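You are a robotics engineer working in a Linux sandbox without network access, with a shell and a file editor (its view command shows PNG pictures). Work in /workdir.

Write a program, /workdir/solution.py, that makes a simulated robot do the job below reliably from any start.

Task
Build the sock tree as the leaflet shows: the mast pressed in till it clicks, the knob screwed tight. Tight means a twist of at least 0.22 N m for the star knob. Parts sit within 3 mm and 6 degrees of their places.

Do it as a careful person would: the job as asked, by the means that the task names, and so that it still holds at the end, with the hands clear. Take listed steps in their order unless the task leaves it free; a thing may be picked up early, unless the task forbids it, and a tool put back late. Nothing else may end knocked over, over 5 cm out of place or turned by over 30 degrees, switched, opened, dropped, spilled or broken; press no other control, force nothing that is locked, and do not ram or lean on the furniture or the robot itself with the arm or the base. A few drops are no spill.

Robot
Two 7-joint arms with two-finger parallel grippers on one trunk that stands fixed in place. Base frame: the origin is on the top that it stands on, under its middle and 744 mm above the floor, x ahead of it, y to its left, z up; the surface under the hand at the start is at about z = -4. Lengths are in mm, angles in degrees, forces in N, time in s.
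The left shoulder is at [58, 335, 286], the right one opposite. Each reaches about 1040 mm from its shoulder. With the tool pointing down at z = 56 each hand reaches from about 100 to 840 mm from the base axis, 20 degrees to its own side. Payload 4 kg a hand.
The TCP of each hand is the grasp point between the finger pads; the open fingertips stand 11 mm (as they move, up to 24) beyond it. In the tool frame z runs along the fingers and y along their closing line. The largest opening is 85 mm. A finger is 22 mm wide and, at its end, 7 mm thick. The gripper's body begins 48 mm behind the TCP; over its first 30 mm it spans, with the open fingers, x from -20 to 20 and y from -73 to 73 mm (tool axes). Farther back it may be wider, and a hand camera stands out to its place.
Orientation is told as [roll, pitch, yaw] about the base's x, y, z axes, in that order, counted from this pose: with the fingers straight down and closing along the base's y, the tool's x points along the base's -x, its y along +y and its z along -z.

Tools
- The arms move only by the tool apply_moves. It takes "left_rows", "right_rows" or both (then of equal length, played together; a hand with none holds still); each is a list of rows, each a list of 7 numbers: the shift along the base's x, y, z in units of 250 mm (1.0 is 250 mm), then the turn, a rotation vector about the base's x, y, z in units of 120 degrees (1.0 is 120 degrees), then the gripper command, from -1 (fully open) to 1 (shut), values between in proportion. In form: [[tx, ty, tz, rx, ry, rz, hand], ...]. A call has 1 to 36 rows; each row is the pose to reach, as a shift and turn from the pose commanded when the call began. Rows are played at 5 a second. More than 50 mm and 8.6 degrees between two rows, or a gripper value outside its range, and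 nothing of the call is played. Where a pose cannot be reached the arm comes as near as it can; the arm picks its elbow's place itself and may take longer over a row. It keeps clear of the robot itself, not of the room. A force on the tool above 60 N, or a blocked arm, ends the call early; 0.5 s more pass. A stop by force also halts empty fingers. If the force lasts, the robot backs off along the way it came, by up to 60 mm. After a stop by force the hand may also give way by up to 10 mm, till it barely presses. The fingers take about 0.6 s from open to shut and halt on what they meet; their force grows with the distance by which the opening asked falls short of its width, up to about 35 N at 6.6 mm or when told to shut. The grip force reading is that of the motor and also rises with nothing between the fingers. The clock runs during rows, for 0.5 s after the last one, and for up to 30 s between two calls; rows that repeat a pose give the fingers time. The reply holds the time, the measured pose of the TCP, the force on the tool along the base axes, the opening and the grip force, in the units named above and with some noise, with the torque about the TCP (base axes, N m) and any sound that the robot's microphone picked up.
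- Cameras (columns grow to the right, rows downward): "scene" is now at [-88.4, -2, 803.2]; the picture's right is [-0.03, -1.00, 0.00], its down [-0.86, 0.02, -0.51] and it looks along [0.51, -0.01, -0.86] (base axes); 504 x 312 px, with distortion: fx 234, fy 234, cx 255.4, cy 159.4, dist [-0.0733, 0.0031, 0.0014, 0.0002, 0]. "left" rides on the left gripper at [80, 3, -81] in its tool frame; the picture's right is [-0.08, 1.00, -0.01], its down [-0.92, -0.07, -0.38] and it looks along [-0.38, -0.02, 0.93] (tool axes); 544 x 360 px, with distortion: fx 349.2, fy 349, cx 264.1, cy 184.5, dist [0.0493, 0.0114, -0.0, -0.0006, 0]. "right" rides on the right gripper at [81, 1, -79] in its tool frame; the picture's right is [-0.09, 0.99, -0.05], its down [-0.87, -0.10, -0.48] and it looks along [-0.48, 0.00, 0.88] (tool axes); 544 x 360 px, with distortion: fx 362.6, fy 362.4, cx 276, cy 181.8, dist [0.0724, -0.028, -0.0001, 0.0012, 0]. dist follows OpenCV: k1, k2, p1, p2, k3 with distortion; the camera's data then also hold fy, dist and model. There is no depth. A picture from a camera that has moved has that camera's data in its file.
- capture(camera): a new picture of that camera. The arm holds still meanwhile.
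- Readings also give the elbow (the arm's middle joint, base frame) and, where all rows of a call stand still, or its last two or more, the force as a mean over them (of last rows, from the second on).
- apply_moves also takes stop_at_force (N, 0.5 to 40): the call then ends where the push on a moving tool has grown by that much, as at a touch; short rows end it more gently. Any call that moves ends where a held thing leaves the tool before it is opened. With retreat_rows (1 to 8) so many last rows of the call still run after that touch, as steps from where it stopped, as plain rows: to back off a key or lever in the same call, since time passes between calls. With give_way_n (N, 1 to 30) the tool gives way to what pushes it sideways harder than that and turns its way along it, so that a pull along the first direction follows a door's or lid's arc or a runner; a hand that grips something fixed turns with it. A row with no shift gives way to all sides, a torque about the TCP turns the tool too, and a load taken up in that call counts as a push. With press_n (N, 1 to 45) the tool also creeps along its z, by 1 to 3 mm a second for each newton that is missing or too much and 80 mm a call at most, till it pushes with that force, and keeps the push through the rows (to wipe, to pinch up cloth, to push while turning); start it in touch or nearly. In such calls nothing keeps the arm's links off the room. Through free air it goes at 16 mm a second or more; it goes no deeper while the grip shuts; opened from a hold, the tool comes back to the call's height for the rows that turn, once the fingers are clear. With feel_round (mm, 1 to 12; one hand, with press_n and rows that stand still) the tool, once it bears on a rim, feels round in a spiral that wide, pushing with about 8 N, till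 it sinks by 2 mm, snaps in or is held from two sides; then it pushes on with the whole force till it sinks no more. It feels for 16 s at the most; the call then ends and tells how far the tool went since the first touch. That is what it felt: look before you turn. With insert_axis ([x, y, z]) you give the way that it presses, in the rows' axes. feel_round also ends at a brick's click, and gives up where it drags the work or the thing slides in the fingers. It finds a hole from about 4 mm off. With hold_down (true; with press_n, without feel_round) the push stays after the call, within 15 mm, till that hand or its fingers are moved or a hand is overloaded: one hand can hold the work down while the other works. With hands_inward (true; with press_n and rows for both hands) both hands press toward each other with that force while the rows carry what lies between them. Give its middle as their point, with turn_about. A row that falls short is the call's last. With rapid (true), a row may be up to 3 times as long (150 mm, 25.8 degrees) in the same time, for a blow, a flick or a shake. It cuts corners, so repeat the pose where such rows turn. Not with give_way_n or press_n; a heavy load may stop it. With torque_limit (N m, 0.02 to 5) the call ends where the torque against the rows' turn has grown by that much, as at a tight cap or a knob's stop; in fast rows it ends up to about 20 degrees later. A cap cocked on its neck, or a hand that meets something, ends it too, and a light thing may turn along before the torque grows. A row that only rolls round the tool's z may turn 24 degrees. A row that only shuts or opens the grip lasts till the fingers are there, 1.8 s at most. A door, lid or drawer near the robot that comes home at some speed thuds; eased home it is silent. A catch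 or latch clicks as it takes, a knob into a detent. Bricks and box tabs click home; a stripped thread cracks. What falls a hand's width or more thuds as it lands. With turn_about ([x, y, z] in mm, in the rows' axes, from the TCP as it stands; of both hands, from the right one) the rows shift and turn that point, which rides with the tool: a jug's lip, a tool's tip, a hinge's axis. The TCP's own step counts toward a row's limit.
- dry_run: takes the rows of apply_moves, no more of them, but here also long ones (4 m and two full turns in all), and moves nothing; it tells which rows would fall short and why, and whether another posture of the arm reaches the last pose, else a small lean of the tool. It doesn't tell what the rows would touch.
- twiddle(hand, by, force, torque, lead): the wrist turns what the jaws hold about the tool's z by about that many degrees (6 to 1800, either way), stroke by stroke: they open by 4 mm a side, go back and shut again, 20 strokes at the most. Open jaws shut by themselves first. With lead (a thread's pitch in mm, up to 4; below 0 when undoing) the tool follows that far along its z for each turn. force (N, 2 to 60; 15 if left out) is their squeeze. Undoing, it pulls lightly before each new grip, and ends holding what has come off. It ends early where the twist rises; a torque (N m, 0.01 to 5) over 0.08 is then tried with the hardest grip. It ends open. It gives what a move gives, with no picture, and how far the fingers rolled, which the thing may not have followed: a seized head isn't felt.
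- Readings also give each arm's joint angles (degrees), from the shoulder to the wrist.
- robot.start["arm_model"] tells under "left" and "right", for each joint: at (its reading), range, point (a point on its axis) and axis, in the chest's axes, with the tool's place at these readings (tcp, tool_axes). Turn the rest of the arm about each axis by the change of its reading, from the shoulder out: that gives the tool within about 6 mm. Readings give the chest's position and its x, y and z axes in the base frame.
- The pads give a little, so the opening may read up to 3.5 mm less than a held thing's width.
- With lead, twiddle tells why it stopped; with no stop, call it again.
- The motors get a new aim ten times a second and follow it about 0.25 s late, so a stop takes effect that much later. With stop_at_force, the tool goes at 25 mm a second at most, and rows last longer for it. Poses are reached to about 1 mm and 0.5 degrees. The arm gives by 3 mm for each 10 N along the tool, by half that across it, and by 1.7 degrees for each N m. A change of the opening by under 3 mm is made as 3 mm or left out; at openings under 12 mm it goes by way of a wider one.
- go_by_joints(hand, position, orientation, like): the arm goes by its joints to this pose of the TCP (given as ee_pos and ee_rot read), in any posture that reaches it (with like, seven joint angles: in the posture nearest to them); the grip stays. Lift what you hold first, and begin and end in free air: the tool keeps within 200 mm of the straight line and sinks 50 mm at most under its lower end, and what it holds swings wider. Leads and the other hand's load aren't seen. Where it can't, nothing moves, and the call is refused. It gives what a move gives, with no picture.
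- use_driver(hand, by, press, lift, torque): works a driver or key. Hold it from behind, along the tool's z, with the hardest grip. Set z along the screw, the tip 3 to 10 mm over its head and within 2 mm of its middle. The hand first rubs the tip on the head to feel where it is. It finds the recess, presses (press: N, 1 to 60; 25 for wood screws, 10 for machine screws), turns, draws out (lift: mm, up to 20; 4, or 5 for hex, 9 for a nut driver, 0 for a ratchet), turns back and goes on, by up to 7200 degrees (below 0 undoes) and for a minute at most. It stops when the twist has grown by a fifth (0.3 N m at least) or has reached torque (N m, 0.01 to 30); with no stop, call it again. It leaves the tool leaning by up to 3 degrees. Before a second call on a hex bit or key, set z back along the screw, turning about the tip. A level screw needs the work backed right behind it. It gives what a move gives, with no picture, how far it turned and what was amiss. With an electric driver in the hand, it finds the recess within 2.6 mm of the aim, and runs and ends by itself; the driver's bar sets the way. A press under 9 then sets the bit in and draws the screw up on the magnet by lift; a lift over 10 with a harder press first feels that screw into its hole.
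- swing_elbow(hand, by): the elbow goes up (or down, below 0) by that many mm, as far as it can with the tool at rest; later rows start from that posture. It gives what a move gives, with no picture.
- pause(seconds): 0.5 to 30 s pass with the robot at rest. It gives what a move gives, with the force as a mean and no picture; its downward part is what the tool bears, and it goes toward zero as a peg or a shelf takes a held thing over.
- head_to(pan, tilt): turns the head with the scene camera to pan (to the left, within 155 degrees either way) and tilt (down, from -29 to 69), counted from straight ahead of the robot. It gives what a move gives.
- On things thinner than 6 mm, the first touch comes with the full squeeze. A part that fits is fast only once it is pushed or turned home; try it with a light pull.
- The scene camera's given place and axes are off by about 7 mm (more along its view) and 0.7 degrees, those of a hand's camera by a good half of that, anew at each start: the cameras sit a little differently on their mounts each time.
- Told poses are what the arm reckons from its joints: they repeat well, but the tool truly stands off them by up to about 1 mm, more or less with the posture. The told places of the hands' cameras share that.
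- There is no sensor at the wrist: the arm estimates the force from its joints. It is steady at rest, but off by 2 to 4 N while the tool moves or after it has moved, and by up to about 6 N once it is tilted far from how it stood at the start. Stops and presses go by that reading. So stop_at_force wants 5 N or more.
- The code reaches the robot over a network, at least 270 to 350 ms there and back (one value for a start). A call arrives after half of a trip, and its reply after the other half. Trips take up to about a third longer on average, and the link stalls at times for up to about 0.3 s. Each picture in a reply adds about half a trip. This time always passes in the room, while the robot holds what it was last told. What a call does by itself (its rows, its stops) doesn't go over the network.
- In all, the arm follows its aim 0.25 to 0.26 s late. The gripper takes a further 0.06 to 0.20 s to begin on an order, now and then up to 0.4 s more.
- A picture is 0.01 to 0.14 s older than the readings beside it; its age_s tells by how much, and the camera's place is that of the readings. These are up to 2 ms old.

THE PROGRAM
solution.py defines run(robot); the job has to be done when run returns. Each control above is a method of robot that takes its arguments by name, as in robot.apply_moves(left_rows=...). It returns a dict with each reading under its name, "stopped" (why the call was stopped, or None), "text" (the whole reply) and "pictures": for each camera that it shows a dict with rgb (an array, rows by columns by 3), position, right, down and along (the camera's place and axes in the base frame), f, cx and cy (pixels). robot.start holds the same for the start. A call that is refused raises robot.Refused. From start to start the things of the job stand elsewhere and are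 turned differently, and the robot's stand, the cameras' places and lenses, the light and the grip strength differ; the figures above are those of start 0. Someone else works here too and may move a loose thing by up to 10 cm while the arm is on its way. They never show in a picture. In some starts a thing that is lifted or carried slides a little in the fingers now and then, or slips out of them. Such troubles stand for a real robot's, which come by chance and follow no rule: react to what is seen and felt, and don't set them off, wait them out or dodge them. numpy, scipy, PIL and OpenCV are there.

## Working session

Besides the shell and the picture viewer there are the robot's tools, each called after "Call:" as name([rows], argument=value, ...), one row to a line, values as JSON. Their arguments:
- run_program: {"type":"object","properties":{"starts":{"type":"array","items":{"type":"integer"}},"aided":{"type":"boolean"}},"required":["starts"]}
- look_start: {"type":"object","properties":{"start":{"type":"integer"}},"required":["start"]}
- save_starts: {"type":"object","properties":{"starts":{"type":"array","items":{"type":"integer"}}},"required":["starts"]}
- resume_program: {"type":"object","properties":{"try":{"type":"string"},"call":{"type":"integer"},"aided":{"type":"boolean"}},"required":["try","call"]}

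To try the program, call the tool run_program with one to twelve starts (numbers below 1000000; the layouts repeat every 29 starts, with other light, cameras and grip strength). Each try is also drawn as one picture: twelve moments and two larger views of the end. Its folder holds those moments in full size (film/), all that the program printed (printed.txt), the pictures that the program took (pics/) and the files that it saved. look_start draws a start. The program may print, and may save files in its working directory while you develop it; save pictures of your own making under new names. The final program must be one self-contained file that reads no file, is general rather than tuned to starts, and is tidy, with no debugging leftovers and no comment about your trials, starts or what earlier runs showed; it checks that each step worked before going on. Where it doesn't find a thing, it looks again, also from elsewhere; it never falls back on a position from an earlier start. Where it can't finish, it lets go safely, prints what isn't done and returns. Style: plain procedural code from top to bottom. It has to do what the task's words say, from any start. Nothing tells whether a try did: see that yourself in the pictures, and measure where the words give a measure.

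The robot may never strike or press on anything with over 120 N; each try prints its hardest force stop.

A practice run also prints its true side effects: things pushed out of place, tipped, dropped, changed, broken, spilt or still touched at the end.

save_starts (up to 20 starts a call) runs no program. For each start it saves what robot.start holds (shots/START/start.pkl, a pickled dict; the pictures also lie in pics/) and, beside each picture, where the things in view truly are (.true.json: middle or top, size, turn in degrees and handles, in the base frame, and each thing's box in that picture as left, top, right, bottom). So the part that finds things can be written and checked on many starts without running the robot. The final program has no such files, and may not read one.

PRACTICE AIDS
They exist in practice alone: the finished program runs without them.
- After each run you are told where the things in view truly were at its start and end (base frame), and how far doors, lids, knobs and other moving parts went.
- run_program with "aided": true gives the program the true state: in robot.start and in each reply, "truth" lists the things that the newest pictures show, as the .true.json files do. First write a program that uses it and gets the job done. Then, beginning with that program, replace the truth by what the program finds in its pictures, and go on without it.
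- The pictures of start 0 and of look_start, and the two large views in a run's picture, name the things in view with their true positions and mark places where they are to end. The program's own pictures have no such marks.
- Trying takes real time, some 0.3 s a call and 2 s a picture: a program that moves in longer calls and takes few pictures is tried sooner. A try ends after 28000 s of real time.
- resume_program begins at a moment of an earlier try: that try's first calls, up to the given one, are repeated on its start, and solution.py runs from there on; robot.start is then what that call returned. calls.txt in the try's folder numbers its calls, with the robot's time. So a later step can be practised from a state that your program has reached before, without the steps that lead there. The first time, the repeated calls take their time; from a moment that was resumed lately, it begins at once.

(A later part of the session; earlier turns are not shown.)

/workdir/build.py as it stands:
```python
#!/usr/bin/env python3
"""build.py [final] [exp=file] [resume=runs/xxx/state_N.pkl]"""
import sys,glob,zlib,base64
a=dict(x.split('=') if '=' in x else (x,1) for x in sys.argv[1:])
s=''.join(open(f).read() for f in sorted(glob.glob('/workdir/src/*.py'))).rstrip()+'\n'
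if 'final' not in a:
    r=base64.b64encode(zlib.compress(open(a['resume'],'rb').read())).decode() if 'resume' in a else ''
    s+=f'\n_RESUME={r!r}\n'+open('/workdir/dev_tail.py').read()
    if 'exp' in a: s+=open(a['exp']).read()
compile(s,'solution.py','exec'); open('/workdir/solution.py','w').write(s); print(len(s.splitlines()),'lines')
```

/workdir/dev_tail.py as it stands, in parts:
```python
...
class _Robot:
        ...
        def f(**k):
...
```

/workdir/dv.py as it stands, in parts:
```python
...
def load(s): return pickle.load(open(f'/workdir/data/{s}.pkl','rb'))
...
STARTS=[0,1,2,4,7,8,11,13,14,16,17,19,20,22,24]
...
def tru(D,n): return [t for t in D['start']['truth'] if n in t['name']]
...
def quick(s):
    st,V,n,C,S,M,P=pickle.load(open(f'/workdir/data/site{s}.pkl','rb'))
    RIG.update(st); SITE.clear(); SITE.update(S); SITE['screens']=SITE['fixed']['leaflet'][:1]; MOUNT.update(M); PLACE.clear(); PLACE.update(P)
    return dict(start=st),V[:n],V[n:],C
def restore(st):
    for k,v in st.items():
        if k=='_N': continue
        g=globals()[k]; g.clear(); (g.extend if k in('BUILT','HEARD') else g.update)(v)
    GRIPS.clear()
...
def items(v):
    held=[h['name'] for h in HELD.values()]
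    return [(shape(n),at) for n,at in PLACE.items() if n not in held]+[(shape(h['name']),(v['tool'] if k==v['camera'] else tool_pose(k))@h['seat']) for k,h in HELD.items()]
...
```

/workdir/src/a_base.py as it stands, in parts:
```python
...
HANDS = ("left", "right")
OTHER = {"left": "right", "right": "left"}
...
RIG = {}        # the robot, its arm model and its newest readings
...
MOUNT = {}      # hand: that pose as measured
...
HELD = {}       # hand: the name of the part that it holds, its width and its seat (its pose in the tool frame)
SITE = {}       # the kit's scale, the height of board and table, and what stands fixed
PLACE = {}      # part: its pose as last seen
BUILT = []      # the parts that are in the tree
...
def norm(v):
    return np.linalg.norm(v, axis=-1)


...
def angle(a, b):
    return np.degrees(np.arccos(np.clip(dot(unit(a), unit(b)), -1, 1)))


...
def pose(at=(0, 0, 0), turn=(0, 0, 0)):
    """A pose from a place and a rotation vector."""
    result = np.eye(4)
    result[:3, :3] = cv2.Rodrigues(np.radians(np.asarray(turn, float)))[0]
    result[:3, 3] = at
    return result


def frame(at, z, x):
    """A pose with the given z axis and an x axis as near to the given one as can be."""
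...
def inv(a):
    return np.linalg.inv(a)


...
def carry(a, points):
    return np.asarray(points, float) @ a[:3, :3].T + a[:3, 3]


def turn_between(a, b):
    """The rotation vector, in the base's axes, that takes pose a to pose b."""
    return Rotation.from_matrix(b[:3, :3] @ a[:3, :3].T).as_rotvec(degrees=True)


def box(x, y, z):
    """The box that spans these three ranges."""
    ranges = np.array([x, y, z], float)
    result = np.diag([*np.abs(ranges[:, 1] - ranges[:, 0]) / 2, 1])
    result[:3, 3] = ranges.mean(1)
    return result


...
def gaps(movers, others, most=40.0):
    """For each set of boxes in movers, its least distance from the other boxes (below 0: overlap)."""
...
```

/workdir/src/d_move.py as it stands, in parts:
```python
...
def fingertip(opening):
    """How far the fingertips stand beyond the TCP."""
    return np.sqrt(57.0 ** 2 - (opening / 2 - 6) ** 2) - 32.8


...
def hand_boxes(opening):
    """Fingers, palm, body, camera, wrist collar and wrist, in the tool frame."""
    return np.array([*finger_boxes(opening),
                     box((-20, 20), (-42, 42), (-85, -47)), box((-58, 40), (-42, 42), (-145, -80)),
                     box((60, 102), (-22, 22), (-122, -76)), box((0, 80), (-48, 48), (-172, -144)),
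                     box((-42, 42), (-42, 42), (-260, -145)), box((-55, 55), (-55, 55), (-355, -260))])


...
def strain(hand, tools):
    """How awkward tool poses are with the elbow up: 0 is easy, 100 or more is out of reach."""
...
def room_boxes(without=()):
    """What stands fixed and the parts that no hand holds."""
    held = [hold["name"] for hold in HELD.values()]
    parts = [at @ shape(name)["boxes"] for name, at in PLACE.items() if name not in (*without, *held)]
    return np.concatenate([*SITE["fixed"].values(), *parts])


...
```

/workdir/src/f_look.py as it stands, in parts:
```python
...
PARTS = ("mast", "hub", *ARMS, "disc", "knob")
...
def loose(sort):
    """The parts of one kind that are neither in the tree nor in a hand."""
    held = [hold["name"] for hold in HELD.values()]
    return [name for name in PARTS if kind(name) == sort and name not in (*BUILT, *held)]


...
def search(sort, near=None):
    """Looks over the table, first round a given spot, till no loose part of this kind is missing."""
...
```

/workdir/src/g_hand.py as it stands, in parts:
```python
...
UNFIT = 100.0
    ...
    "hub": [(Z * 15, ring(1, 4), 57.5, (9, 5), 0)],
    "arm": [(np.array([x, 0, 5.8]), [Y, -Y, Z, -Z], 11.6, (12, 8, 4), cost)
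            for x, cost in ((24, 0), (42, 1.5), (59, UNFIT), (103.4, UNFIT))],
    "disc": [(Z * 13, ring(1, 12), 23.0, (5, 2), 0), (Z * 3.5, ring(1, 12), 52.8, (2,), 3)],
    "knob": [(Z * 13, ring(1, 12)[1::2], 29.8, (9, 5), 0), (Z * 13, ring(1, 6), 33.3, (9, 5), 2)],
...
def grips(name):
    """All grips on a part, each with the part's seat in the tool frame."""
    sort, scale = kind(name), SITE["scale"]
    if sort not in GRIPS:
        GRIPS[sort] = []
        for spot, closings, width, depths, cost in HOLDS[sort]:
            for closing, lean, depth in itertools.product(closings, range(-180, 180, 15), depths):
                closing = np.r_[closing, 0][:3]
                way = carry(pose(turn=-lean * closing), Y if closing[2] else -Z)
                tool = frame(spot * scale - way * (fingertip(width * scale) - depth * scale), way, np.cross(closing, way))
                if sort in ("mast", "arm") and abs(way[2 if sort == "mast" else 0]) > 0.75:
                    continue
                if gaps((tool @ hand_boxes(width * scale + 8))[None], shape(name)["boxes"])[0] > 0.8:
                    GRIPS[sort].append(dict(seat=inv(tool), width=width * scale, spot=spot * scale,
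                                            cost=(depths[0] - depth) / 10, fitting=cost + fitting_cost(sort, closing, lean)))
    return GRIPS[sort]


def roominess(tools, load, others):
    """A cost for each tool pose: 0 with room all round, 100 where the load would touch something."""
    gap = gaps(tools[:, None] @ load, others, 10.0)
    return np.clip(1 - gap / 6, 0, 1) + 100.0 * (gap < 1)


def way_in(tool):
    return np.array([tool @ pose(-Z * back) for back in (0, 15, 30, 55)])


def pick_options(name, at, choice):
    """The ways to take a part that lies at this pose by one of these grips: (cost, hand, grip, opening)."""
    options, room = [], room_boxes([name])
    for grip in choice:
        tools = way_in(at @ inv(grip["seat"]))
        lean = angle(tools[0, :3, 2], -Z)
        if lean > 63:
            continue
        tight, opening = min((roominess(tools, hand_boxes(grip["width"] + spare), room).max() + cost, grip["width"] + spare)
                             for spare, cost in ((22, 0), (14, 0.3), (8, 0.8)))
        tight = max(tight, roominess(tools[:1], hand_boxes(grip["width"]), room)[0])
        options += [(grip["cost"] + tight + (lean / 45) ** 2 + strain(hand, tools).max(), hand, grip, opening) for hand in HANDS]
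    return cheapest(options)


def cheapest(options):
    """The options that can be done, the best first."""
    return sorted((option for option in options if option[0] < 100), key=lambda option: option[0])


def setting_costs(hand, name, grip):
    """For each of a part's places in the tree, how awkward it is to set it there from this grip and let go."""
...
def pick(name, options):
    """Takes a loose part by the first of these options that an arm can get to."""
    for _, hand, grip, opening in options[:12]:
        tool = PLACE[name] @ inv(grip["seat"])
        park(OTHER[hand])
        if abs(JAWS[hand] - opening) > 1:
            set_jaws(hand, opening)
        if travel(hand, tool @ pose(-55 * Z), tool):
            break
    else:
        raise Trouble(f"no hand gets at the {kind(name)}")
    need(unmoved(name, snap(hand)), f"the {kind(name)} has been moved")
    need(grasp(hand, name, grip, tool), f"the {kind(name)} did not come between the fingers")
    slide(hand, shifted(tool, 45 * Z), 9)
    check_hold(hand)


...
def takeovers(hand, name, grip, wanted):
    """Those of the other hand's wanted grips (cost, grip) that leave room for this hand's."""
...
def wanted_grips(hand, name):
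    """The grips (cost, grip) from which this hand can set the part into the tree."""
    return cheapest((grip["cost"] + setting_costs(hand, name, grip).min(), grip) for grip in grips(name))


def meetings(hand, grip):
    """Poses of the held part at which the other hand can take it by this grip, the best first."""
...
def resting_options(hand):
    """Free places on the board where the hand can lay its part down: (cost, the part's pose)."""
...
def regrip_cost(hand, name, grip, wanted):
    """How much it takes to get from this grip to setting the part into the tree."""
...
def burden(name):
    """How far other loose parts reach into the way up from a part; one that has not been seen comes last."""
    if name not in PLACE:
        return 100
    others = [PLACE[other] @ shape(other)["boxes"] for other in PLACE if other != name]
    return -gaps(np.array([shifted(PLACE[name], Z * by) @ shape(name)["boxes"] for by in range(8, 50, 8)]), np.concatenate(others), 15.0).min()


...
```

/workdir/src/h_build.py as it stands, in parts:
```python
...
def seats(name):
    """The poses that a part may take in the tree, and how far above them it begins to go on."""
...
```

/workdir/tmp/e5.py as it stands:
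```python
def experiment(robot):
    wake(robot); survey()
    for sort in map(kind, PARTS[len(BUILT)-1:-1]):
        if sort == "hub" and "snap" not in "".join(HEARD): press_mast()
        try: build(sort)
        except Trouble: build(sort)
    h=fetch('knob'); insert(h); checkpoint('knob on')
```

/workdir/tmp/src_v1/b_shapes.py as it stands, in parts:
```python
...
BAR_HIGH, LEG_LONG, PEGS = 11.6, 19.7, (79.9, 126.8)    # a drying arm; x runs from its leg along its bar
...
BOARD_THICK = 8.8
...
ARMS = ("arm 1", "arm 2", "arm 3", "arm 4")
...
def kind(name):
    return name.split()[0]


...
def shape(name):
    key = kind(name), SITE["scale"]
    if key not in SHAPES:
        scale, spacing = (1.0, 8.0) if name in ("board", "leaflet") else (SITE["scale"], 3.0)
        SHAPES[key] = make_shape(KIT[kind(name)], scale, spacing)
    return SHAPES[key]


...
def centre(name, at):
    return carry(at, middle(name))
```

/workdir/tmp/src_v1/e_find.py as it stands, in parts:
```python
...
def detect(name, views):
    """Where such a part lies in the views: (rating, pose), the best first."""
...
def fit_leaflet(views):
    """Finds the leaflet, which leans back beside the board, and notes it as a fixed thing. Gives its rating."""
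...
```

```bash
cd /workdir && cat tmp/t11.py tmp/two.sh; ls data | head -50
```

```text
import sys; sys.path.insert(0,'/workdir')
from dv import *
names=sys.argv[1].split(','); starts=[int(a) for a in sys.argv[2:]] or STARTS
for s in starts:
    D,FV,SV,C=quick(s)
    for n in names:
        out=[]; t0=time.time()
        for t in tru(D,'drying' if n=='arm' else n):
            V=[v for v in C if v['of']['centre']==t['centre']]
            F=[f for f in detect(n,V) if norm(centre(n,f[1])-t['centre'])<95]
            if not F: out.append(f'none/{len(V)}'); continue
            sc,at=min(F,key=lambda f:norm(centre(n,f[1])-t['centre'])) if n=='arm' else F[0]
            out.append(f"{sc:.2f} {(centre(n,at)-t['centre']).round().astype(int)} t{angle(at[:3,2],Z):.0f}/{t.get('tilt',0):.0f}")
        print(s,n,f'{time.time()-t0:.0f}s',' | '.join(out),flush=True)
#!/bin/bash
cd /workdir
./py $1 $2 0 1 2 4 7 8 11 > tmp/o1.txt 2>&1 &
./py $1 $2 13 14 16 17 19 20 22 24 > tmp/o2.txt 2>&1; wait; cat tmp/o1.txt tmp/o2.txt | sort -k2,2 -s
0.pkl
1.pkl
11.pkl
13.pkl
14.pkl
16.pkl
17.pkl
19.pkl
2.pkl
20.pkl
22.pkl
24.pkl
4.pkl
7.pkl
8.pkl
site0.pkl
site1.pkl
site11.pkl
site13.pkl
site14.pkl
site16.pkl
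site17.pkl
site19.pkl
site2.pkl
site20.pkl
site22.pkl
site24.pkl
site4.pkl
site7.pkl
site8.pkl
```

```bash
cd /workdir && cat > tmp/t21.py <<'E'
import sys
from dv import *
for s in map(int,sys.argv[2:]):
    D,FV,SV,C=quick(s); out={}
    for n in ('mast','hub','arm','disc','knob'):
        for k,t in enumerate(tru(D,'drying' if n=='arm' else n)):
            V=[v for v in C if v['of']['centre']==t['centre']]
            F=[f for f in detect(n,V) if norm(centre(n,f[1])-t['centre'])<120]
            if not F: print(s,n,'none'); continue
            sc,at=min(F,key=lambda f:norm(centre(n,f[1])-t['centre'])) if n=='arm' else F[0]
            out[f'arm {k+1}' if n=='arm' else n]=at
    fit_leaflet(SV); f=SITE['fixed']
    f["robot"] = [box((-52, 52), (-52, 52), (0, 25)), box((-60, 47), (-30, 30), (0, 135)), box((-120, 5), (-45, 45), (0, 900)),*(box((5, 115), (275 * side, 385 * side), (0, 200)) for side in (1, -1))]
    f["beyond"] = [SITE["board"] @ box((660 * end, 2000 * end), (-1000, 1000), (0, 400)) for end in (1, -1)]
    f["table"] = [box((-2000, 2000), (-2000, 2000), (-200, SITE["level"] - BOARD_THICK))]
    PLACE.update(out)
    pickle.dump(dict(SITE=SITE,PLACE=PLACE,MOUNT=MOUNT,RIG={k:v for k,v in RIG.items() if k!='pictures'},BUILT=['foot'],HELD={}),open(f'data/plan{s}.pkl','wb'))
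E
tmp/two.sh tmp/t21.py x
cat > tmp/t20.py <<'E'
from dv import *
import sys
for s in map(int,sys.argv[2:]):
  restore(pickle.load(open(f'data/plan{s}.pkl','rb'))); out=[]; t=time.time()
  for sort in map(kind,PARTS):
    name=min(loose(sort),key=burden)
    if name in PLACE:
        wanted={h:wanted_grips(h,name) for h in HANDS}; msg=f'{sort[:1]}'+(f'(b{burden(name):.0f})' if burden(name)>0 else '')
        O=cheapest((c+regrip_cost(h,name,g,wanted),h,g,o) for c,h,g,o in pick_options(name,PLACE[name],grips(name)))
        if O:
            c,h,g,_=O[0]; HELD[h]=dict(g,name=name); RIG[h+'_opening']=g['width']; msg+=f' {c:.1f}{h[0]}/{len(O)}'
            if setting_costs(h,name,g).min()>=100:
                C=takeovers(h,name,g,wanted[OTHER[h]]); msg+=f" x{max(g['spot']):.0f}"
                if sort in('arm','mast') and C: msg+=f">{max(C[0][1]['spot']):.0f} M{len(meetings(h,C[0][1]))}"
                else: R=resting_options(h); msg+=f' REST{len(R)}'+(f' {R[0][0]:.1f}' if R else '')
            HELD.clear()
        else: msg+=' NONE'
        out.append(msg)
    PLACE[name]=seats(name)[0][0]; BUILT.append(name)
  print(s,'x',f'{time.time()-t:.0f}s',' | '.join(out),flush=True)
E
tmp/two.sh tmp/t20.py x
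```

```text
24 mast none
0 x 43s m 3.1l/124 | h 0.4r/45 | a 3.2r/29 | a 1.1r/42 | a 2.3r/68 | a NONE | d 0.4r/48 | k 0.2r/97
1 x 29s m 2.9r/94 | h 0.7l/38 | a 2.5r/35 | a NONE | a 25.5r/2 x23 REST70 1.6 | a 5.1r/2 x99>23 M264 | d 0.0r/57 | k 1.1r/12
2 x 42s m 4.6l/44 x19>79 M520 | h 0.6r/6 | a 5.1r/8 x96>22 M281 | a 5.1r/14 x96>22 M366 | a 0.7r/146 | a 2.2l/32 | d 0.1r/29 | k 0.5r/62
4 x 44s m 3.2l/136 | h 0.1r/50 | a 5.2r/26 x112>26 M284 | a 2.7r/56 | a 4.5l/12 x112>26 M307 | a 6.4r/6 x112>26 M248 | d 0.0r/57 | k 0.2r/77
7 x 25s m 2.8r/91 | h 0.6r/8 | a 5.7l/36 x109>25 M171 | a 4.0l/20 x109>25 M186 | a 5.7l/8 x109>25 M172 | a 4.4l/19 x109>25 M158 | d 0.8l/9 | k 13.1l/11 x14 REST191 7.4
8 x 40s m 3.2r/102 | h 0.1r/32 | a 0.3r/109 | a 0.7l/76 | a 8.7r/10 x61>25 M244 | a 4.9r/6 x107>25 M150 | d 0.4l/57 | k 0.3l/98
11 x 35s m 3.4r/112 | h 0.6l/45 | a 2.2r/47 | a 25.2r/2 x22 REST57 2.1 | a 5.0r/6 x96>22 M209 | a 23.4r/32 x22 REST0 | d 0.0l/41 | k 1.2r/11
13 x 29s m 3.2r/67 | h 0.6l/38 | a 24.6r/2 x23 REST31 2.4 | a 2.9r/2 | a 5.4r/8 x99>23 M136 | a NONE | d 0.0r/94 | k 0.9l/81
14 x 33s m 3.6l/104 | h 0.4r/10 | a 1.9l/12 | a 5.2r/9 x107>25 M200 | a 0.9l/96 | a 8.2r/6 x61>25 M166 | d 0.0r/58 | k 0.4r/66
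16 x 39s m 3.2l/107 | h 0.0r/49 | a 4.8l/1 x105>24 M323 | a 1.0r/91 | a 4.8r/8 x105>24 M209 | a 5.2r/34 x105>24 M139 | d 0.0r/60 | k 0.2r/145
17 x 32s m 2.8r/41 | h 0.4l/47 | a 0.6r/64 | a 4.9r/4 x103>24 M218 | a 1.6r/54 | a NONE | d 0.2l/59 | k 0.4l/51
19 x 42s m 3.3l/106 | h 0.1r/51 | a NONE | a 0.3r/54 | a 4.6l/16 x112>26 M288 | a 4.7r/10 x112>26 M152 | d 0.0r/58 | k 0.3r/125
20 x 42s m 4.0l/79 | h 0.2r/42 | a 2.3r/50 | a 1.2r/62 | a 2.0l/62 | a NONE | d 0.0r/40 | k 0.3r/65
22 x 35s m 2.6r/128 | h 0.6l/28 | a 5.0l/11 x100>23 M247 | a 2.1l/74 | a NONE | a 8.9l/35 x57>23 M160 | d 0.5l/7 | k 1.3r/42
24 x 35s h 1.0r/8 | a 4.8r/6 x109>25 M349 | a 2.5r/46 | a NONE | a 2.0l/87 | d 0.0r/26 | k 0.3r/65
```

```bash
cd /workdir && cat > tmp/t22.py <<'E'
from dv import *
import sys
for s in STARTS:
  restore(pickle.load(open(f'data/plan{s}.pkl','rb')))
  for name in ARMS:
    at=PLACE[name]
    if at[2,2]>.8: continue
    B=inv(SITE['board'])@at; sc=SITE['scale']; ends=carry(B,np.array([[0,0,5.8],[134,0,5.8]])*sc); msg=[]
    for x in (24,42,59,103.4):
        way=-Y*np.sign(at[2,1]); best=(-99,'')
        for cl in (Z,-Z):
            tool=at@frame(np.array([x,0,5.8])*sc-way*(fingertip(11.6*sc)-4*sc),way,np.cross(cl,way))
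            G=[(min(gaps((tool@hand_boxes(11.6*sc+o))[None],np.array(b))[0] for o in (0,8)),k) for k,b in [*SITE['fixed'].items(),*[(n,p@shape(n)['boxes']) for n,p in PLACE.items() if n!=name]]]
            best=max(best,min(G))
        msg.append(f'{best[0]:.1f}{best[1][:5]}')
    print(s,name[-1],ends.round().astype(int).tolist(),'tilt',round(angle(at[:3,1]*np.sign(at[2,1]),Z)),*msg)
E
./py tmp/t22.py
```

```text
0 3 [[147, -52, 5], [145, 82, 8]] tilt 5 -6.0board 0.1board -9.7arm 4 -4.2arm 4
1 2 [[139, 6, 5], [267, 21, 5]] tilt 0 0.5board -1.5board -3.4board -8.4board
1 3 [[366, 191, 1], [379, 64, -2]] tilt 15 1.1board -1.4board -1.3board -0.9board
1 4 [[315, 98, 5], [191, 127, 6]] tilt 2 0.6board 0.8board 0.9board 1.4board
2 1 [[498, -195, -3], [386, -140, -3]] tilt 1 1.9table 1.9table 1.9table 1.8table
2 2 [[181, 180, 6], [127, 68, 5]] tilt 0 1.8board 1.7board 1.6board 1.5board
4 1 [[446, -9, -1], [350, 100, 8]] tilt 3 4.3table 5.4table 6.5table 1.3board
4 3 [[143, 137, 8], [11, 78, 8]] tilt 0 3.5board 3.5board 3.4board 3.3board
7 1 [[398, -6, 7], [257, -5, 6]] tilt 2 10.1board 2.2board 1.9board 1.4board
7 2 [[257, 218, -5], [251, 79, 19]] tilt 10 1.9table 5.2table 2.0board 7.5board
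7 3 [[92, 102, 6], [227, 60, 6]] tilt 2 1.1board 1.1board 1.1board 1.1board
7 4 [[203, 237, -8], [184, 99, 15]] tilt 10 -1.5table 1.7table 4.6table 3.6board
8 3 [[103, 153, 7], [-35, 151, 5]] tilt 3 1.5board 1.3board 1.1board 0.6board
8 4 [[188, 2, 6], [70, 74, 6]] tilt 2 -7.2board -9.6board 1.3board 1.3board
11 1 [[261, -4, 6], [382, -31, 5]] tilt 0 -4.3arm 4 -2.9board -4.7board 1.7board
11 3 [[169, 136, 6], [51, 175, 5]] tilt 1 2.2board 2.1board 2.0board 1.8board
11 4 [[394, 40, 5], [273, 10, 6]] tilt 1 10.3table 1.9board 1.9board -7.8board
13 1 [[365, 81, 5], [241, 113, 4]] tilt 1 1.1board 0.9board 0.8board 0.5board
13 2 [[128, 116, 5], [1, 135, 7]] tilt 1 1.0board 1.3board 1.5board 2.0board
13 4 [[132, 168, -3], [4, 161, -2]] tilt 16 -2.2table -2.1table -2.0table -2.1board
14 2 [[305, 1, 6], [166, 5, 5]] tilt 0 1.6board 1.5board 1.5board 1.3board
14 4 [[338, -141, 6], [354, -3, 6]] tilt 2 1.4board 1.5board 1.6board -4.7board
16 1 [[392, 8, 6], [282, 89, 6]] tilt 2 7.8board 2.4board 1.7board 1.8board
16 2 [[262, 71, 6], [126, 81, 7]] tilt 2 -11.6arm 3 -9.6arm 3 1.9board 2.1board
16 4 [[45, 230, -7], [-58, 142, 8]] tilt 10 -3.1table -1.0table 1.0table 2.3board
17 2 [[321, 187, 6], [362, 60, 6]] tilt 0 1.9board 1.9board 2.0board 2.1board
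17 4 [[165, 205, -1], [38, 166, -4]] tilt 5 1.7table 1.4table 1.1table -2.9board
19 1 [[432, 25, -2], [433, 170, -3]] tilt 2 2.0table 1.8table 1.6table 1.2table
19 3 [[-108, 117, 7], [37, 111, 7]] tilt 1 2.3board 2.3board 2.4board 2.4board
19 4 [[208, 191, 7], [129, 69, 7]] tilt 1 2.6board 2.1board 2.1board 2.2board
20 1 [[89, -29, 5], [224, -1, 7]] tilt 4 -0.0board 0.3board -3.3board -13.0arm 4
22 1 [[264, 182, 5], [324, 67, 6]] tilt 2 1.2board 1.2board 1.3board 1.5board
22 3 [[64, 169, 0], [-65, 157, -1]] tilt 17 -0.1table -0.1table -0.2board -1.6board
24 1 [[291, 238, -9], [299, 99, 12]] tilt 9 -2.5table 0.4table 3.1table 1.5board
24 3 [[160, 8, 5], [87, 129, 5]] tilt 0 -9.3board 0.8board 0.8board 0.9board
```

```bash
cd /workdir && cat > tmp/ed.py <<'E'
def sub(f,a,b):
    f='/workdir/'+f; s=open(f).read(); assert s.count(a)>=1,(f,a); open(f,'w').write(s.replace(a,b))
def fn(f,name,new):
    import re
    f='/workdir/'+f; s=open(f).read(); a=s.index('def '+name+'('); m=re.search(r'\n\n\n',s[a:]); b=a+m.start()+3 if m else len(s)
    open(f,'w').write(s[:a]+(new.strip('\n')+'\n\n\n' if new else '')+s[b:])
E
./py - <<'E'
from tmp.ed import *
G='src/g_hand.py'
sub(G,'''    "arm": [(np.array([x, 0, 5.8]), [Y, -Y, Z, -Z], 11.6, (12, 8, 4), cost)
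            for x, cost in ((24, 0), (42, 1.5), (59, UNFIT), (103.4, UNFIT))],
''','''    "arm": [*((X * x + Z * 5.8, [Y, -Y], 11.6, (12, 8, 4), cost) for x, cost in ((24, 0), (42, 1.5), (62, UNFIT), (103, UNFIT))),
            *((X * x + Z * 5.8, [Z, -Z], 11.6, (8, 4, 2), UNFIT) for x in (19, 33, 47, 61, 97, 103.4, 110)),
            (Z * -13.5, [X, -X], 9.7, (6, 3), UNFIT), (X * 103.4 + Z * 25, [X, -X], 52.5, (3,), UNFIT)],
''')
sub(G,'cost=(depths[0] - depth) / 10,','cost=3 / depth,')
fn(G,'pick_options','''
def levelled(at):
    """A drying arm's pose, rolled about its bar onto the nearest face, as shutting fingers would roll it."""
    bar = at @ pose(Z * BAR_HIGH / 2 * SITE["scale"])
    roll = (np.degrees(np.arctan2(-bar[2, 1], bar[2, 2])) + 45) % 90 - 45
    return bar @ pose(turn=X * np.clip(roll, -18, 18)) @ inv(bar) @ at


def pick_options(name):
    """The ways to take a loose part where it lies: (cost, hand, grip, opening, the tool's pose)."""
    options, room, lies = [], room_boxes([name]), [(PLACE[name], 0)]
    if kind(name) == "arm" and norm(turn_between(PLACE[name], levelled(PLACE[name]))) > 3:
        lies.append((levelled(PLACE[name]), 0.3))
    for grip, (at, extra) in itertools.product(grips(name), lies):
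        tools = way_in(at @ inv(grip["seat"]))
        lean = angle(tools[0, :3, 2], -Z)
        if lean > 63:
            continue
        tight, opening = min((roominess(tools, hand_boxes(grip["width"] + spare), room).max() + cost, grip["width"] + spare)
                             for spare, cost in ((22, 0), (14, 0.3), (8, 0.8)))
        tight = max(tight, roominess(tools[:1], hand_boxes(grip["width"]), room)[0])
        cost = grip["cost"] + extra + tight + (lean / 45) ** 2 + 4 * (kind(name) == "arm" and abs(grip["seat"][1, 0]) > 0.9)
        options += [(cost + strain(hand, tools).max(), hand, grip, opening, tools[0]) for hand in HANDS]
    return cheapest(options)
''')
sub(G,'''    for _, hand, grip, opening in options[:12]:
        tool = PLACE[name] @ inv(grip["seat"])
''','''    for _, hand, grip, opening, tool in options[:12]:
''')
sub(G,'''hand, grip, opening)
                                for cost, hand, grip, opening in pick_options(name, PLACE[name], grips(name))))''','''hand, grip, *more)
                                for cost, hand, grip, *more in pick_options(name)))''')
sub('tmp/t20.py','for c,h,g,o in pick_options(name,PLACE[name],grips(name))','for c,h,g,o,_ in pick_options(name)')
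sub('tmp/t20.py','''msg+=f" x{max(g['spot']):.0f}"''','''msg+=f" x{max(g['spot']):.0f}w{g['width']:.0f}"''')
E
./build.py exp=tmp/e5.py; (tmp/two.sh tmp/t20.py x > tmp/o3.txt 2>&1 &)
```

```text
1813 lines
```

Call:
run_program(starts=[0,2,8,17], aided=true)

```text
start 0: the program ran to its end; ended at 416 s after 160 calls; force stops 0; side effects: pb arm3 is still touched; picture: runs/015_start0/film.png
truly, at the start (base frame, mm): square hub middle [191.0, 72.0, 17.0], turned 134.0 degrees; drying arm middle [778.0, -155.0, 14.0], turned -8.0 degrees; drying arm middle [672.0, -101.0, 29.0], turned -119.0 degrees; drying arm middle [586.0, -52.0, 11.0], turned 58.0 degrees; drying arm middle [612.0, -83.0, 29.0], turned 50.0 degrees; clamp disc middle [109.0, 105.0, 14.0], turned -104.0 degrees; wooden mast middle [324.0, 105.0, 23.0], turned -126.0 degrees; star knob middle [256.0, 240.0, 16.0], turned -41.0 degrees; sock tree leaflet middle [249.0, -208.0, 129.0], turned 140.0 degrees; sock tree foot middle [445.0, -7.0, 27.0], turned 147.0 degrees; sock tree board middle [460.0, 17.0, 11.0], turned 147.0 degrees
truly, at the end (base frame, mm): square hub middle [445.0, -8.0, 201.0], turned 146.0 degrees; drying arm middle [778.0, -155.0, 14.0], turned -8.0 degrees; drying arm middle [513.0, -54.0, 209.0], turned -34.0 degrees; drying arm middle [586.0, -52.0, 11.0], turned 58.0 degrees; drying arm middle [612.0, -83.0, 74.0], turned 50.0 degrees; clamp disc middle [109.0, 105.0, 14.0], turned -104.0 degrees; wooden mast middle [445.0, -8.0, 135.0], turned 56.0 degrees; star knob middle [255.0, 239.0, 16.0], turned -41.0 degrees; sock tree board middle [460.0, 17.0, 11.0], turned 147.0 degrees; sock tree foot middle [445.0, -8.0, 27.0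], turned 146.0 degrees; sock tree leaflet middle [249.0, -208.0, 129.0], turned 140.0 degrees; empty can middle [805.0, -707.0, 154.0], turned -113.0 degrees; empty can middle [763.0, -769.0, 154.0], turned -153.0 degrees
.get('experiment',_run)(robot)
         ~~~~~~~~~~~~~~~~~~~~~~~~~~~~~~~~^^^^^^^
  File "solution.py", line 1812, in experiment
    except Trouble: build(sort)
                    ~~~~~^^^^^^
  File "solution.py", line 1768, in g
    try: r=fn(*a,**k)
           ~~^^^^^^^^
  File "solution.py", line 1678, in build
    hand = fetch(sort)
  File "solution.py", line 1472, in fetch
    need(hand_over(hand, choice) or put_down(hand), f"the grip on the {sort} cannot be changed")
    ~~~~^^^^^^^^^^^^^^^^^^^^^^^^^^^^^^^^^^^^^^^^^^^^^^^^^^^^^^^^^^^^^^^^^^^^^^^^^^^^^^^^^^^^^^^^
  File "solution.py", line 37, in need
    raise Trouble(complaint)
<run_path>.Trouble: the grip on the arm cannot be changed

calls 160 views 60 cpu 141 t 415.5

start 2: the program ran to its end; ended at 848 s after 332 calls; force stops 0; side effects: none; picture: runs/015_start2/film.png
truly, at the start (base frame, mm): square hub middle [62.0, 76.0, 13.0], turned -128.0 degrees; drying arm middle [671.0, -390.0, -1.0], turned 121.0 degrees; drying arm middle [593.0, 15.0, 7.0], turned -148.0 degrees; drying arm middle [640.0, -82.0, 24.0], turned -111.0 degrees; drying arm middle [541.0, -89.0, 25.0], turned -133.0 degrees; clamp disc middle [177.0, 241.0, 10.0], turned 88.0 degrees; wooden mast middle [254.0, 85.0, 17.0], turned 57.0 degrees; star knob middle [240.0, 158.0, 12.0], turned 83.0 degrees; sock tree leaflet middle [221.0, -222.0, 126.0], turned 148.0 degrees; sock tree foot middle [376.0, -27.0, 22.0], turned 147.0 degrees; sock tree board middle [391.0, -4.0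, 8.0], turned 147.0 degrees
truly, at the end (base frame, mm): square hub middle [376.0, -28.0, 185.0], turned -123.0 degrees; drying arm middle [419.0, 37.0, 196.0], turned 57.0 degrees; drying arm middle [311.0, 15.0, 196.0], turned 147.0 degrees; drying arm middle [441.0, -70.0, 196.0], turned -33.0 degrees; drying arm middle [334.0, -93.0, 196.0], turned -123.0 degrees; clamp disc middle [377.0, -28.0, 217.0], turned 83.0 degrees; wooden mast middle [376.0, -28.0, 124.0], turned 57.0 degrees; star knob middle [241.0, 159.0, 12.0], turned 83.0 degrees; sock tree foot middle [376.0, -28.0, 22.0], turned 147.0 degrees; sock tree board middle [391.0, -4.0, 8.0], turned 147.0 degrees; sock tree leaflet middle [221.0, -222.0, 126.0], turned 148.0 degrees
truly, parts that move: jar sealer pump slides from 0 (shut) to 40 (open) mm: -0 at the start, -0 to -0 on the way, -0 at the end
tion.py", line 1795, in pick
    log('options',len(options),[(_f(o[0]),o[1],_f(o[2]['spot']),_f(o[2]['fitting'])) for o in options[:3]]); checkpoint('pick'); return _pick(name,options)
                                                                                                                                        ~~~~~^^^^^^^^^^^^^^
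  File "solution.py", line 1313, in pick
    need(grasp(hand, name, grip, tool), f"the {kind(name)} did not come between the fingers")
    ~~~~^^^^^^^^^^^^^^^^^^^^^^^^^^^^^^^^^^^^^^^^^^^^^^^^^^^^^^^^^^^^^^^^^^^^^^^^^^^^^^^^^^^^^
  File "solution.py", line 37, in need
    raise Trouble(complaint)
<run_path>.Trouble: the knob did not come between the fingers

calls 332 views 118 cpu 235 t 847.6

start 8: the program ran to its end; ended at 792 s after 293 calls; force stops 0; side effects: none; picture: runs/015_start8/film.png
truly, at the start (base frame, mm): square hub middle [332.0, 285.0, 12.0], turned -13.0 degrees; drying arm middle [649.0, -367.0, 10.0], turned -62.0 degrees; drying arm middle [603.0, -251.0, 25.0], turned -9.0 degrees; drying arm middle [681.0, -21.0, 7.0], turned 98.0 degrees; drying arm middle [578.0, -127.0, 7.0], turned 66.0 degrees; clamp disc middle [482.0, 310.0, 10.0], turned -14.0 degrees; wooden mast middle [496.0, 154.0, 19.0], turned -175.0 degrees; star knob middle [608.0, 275.0, 12.0], turned 85.0 degrees; sock tree foot middle [501.0, -6.0, 24.0], turned 97.0 degrees; sock tree board middle [530.0, -2.0, 7.0], turned 97.0 degrees; sock tree leaflet middle [206.0, -22.0, 125.0], turned 97.0 degrees
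truly, at the end (base frame, mm): square hub middle [501.0, -6.0, 204.0], turned 7.0 degrees; drying arm middle [512.0, -91.0, 217.0], turned -83.0 degrees; drying arm middle [587.0, 5.0, 217.0], turned 7.0 degrees; drying arm middle [490.0, 80.0, 217.0], turned 97.0 degrees; drying arm middle [416.0, -17.0, 217.0], turned -173.0 degrees; clamp disc middle [387.0, 282.0, 10.0], turned -7.0 degrees; wooden mast middle [501.0, -6.0, 136.0], turned -83.0 degrees; star knob middle [608.0, 275.0, 12.0], turned 85.0 degrees; sock tree foot middle [501.0, -6.0, 24.0], turned 97.0 degrees; sock tree board middle [530.0, -2.0, 7.0], turned 97.0 degrees; canning lid middle [377.0, -694.0, 195.0], turned -175.0 degrees; new plum jam jar middle [377.0, -694.0, 144.0], turned -175.0 degrees; jar sealer head middle [656.0, -778.0, 282.0], slid to 0.2 (shut 0.0, open 37.0); jar sealer pump middle [544.0, -822.0, 251.0], slid to -0.0 (shut 0.0, open 41.0); new apple sauce jar middle [287.0, -732.0, 144.0], turned 177.0 degrees; sock tree leaflet middle [206.0, -22.0, 125.0], turned 97.0 degrees
truly, parts that move: jar sealer head slides from 0 (shut) to 37 (open) mm: 0.2 at the start, 0.2 to 0.2 on the way, 0.2 at the end; jar sealer pump slides from 0 (shut) to 41 (open) mm: -0 at the start, -0 to -0 on the way, -0 at the end
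^^^^^^^^^^^^^^^^^^^^^^^^^^^^^^^^^^^^^^^^^^^^^^^^^^^^^
                        for cost, hand, grip, *more in pick_options(name)))
                        ^^^^^^^^^^^^^^^^^^^^^^^^^^^^^^^^^^^^^^^^^^^^^^^^^^^
  File "solution.py", line 1795, in pick
    log('options',len(options),[(_f(o[0]),o[1],_f(o[2]['spot']),_f(o[2]['fitting'])) for o in options[:3]]); checkpoint('pick'); return _pick(name,options)
                                                                                                                                        ~~~~~^^^^^^^^^^^^^^
  File "solution.py", line 1311, in pick
    raise Trouble(f"no hand gets at the {kind(name)}")
<run_path>.Trouble: no hand gets at the disc

calls 293 views 105 cpu 421 t 791.6

start 17: the program ran to its end; ended at 566 s after 233 calls; force stops 0; side effects: none; picture: runs/015_start17/film.png
truly, at the start (base frame, mm): square hub middle [492.0, 350.0, 15.0], turned -8.0 degrees; drying arm middle [641.0, -206.0, 26.0], turned -176.0 degrees; drying arm middle [682.0, -272.0, 9.0], turned -167.0 degrees; drying arm middle [585.0, -123.0, 26.0], turned 160.0 degrees; drying arm middle [759.0, -40.0, 0.0], turned 101.0 degrees; clamp disc middle [534.0, 441.0, 11.0], turned -155.0 degrees; wooden mast middle [603.0, 242.0, 20.0], turned 172.0 degrees; star knob middle [635.0, 306.0, 14.0], turned 91.0 degrees; sock tree leaflet middle [291.0, 182.0, 126.0], turned 88.0 degrees; sock tree foot middle [559.0, 86.0, 25.0], turned 84.0 degrees; sock tree board middle [588.0, 83.0, 9.0], turned 84.0 degrees
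truly, at the end (base frame, mm): square hub middle [559.0, 86.0, 199.0], turned -7.0 degrees; drying arm middle [477.0, 96.0, 209.0], turned 173.0 degrees; drying arm middle [548.0, 4.0, 210.0], turned -97.0 degrees; drying arm middle [569.0, 168.0, 210.0], turned 83.0 degrees; drying arm middle [759.0, -40.0, 0.0], turned 101.0 degrees; clamp disc middle [534.0, 441.0, 10.0], turned -155.0 degrees; wooden mast middle [559.0, 86.0, 133.0], turned -96.0 degrees; star knob middle [635.0, 306.0, 14.0], turned 91.0 degrees; sock tree board middle [588.0, 83.0, 9.0], turned 84.0 degrees; sock tree foot middle [559.0, 86.0, 25.0], turned 84.0 degrees; sock tree leaflet middle [291.0, 182.0, 126.0], turned 88.0 degrees
truly, parts that move: jar sealer head slides from 0 (shut) to 33 (open) mm: 0.2 at the start, 0.2 to 0.2 on the way, 0.2 at the end
^^^^^^^^^^^^^^^^^^^^^^^^^^^^^^^^^^^^^^^^^^^^^^^^^^^^^^
                        for cost, hand, grip, *more in pick_options(name)))
                        ^^^^^^^^^^^^^^^^^^^^^^^^^^^^^^^^^^^^^^^^^^^^^^^^^^^
  File "solution.py", line 1795, in pick
    log('options',len(options),[(_f(o[0]),o[1],_f(o[2]['spot']),_f(o[2]['fitting'])) for o in options[:3]]); checkpoint('pick'); return _pick(name,options)
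                                                                                                                                        ~~~~~^^^^^^^^^^^^^^
  File "solution.py", line 1311, in pick
    raise Trouble(f"no hand gets at the {kind(name)}")
<run_path>.Trouble: no hand gets at the arm

calls 233 views 89 cpu 169 t 565.0
```

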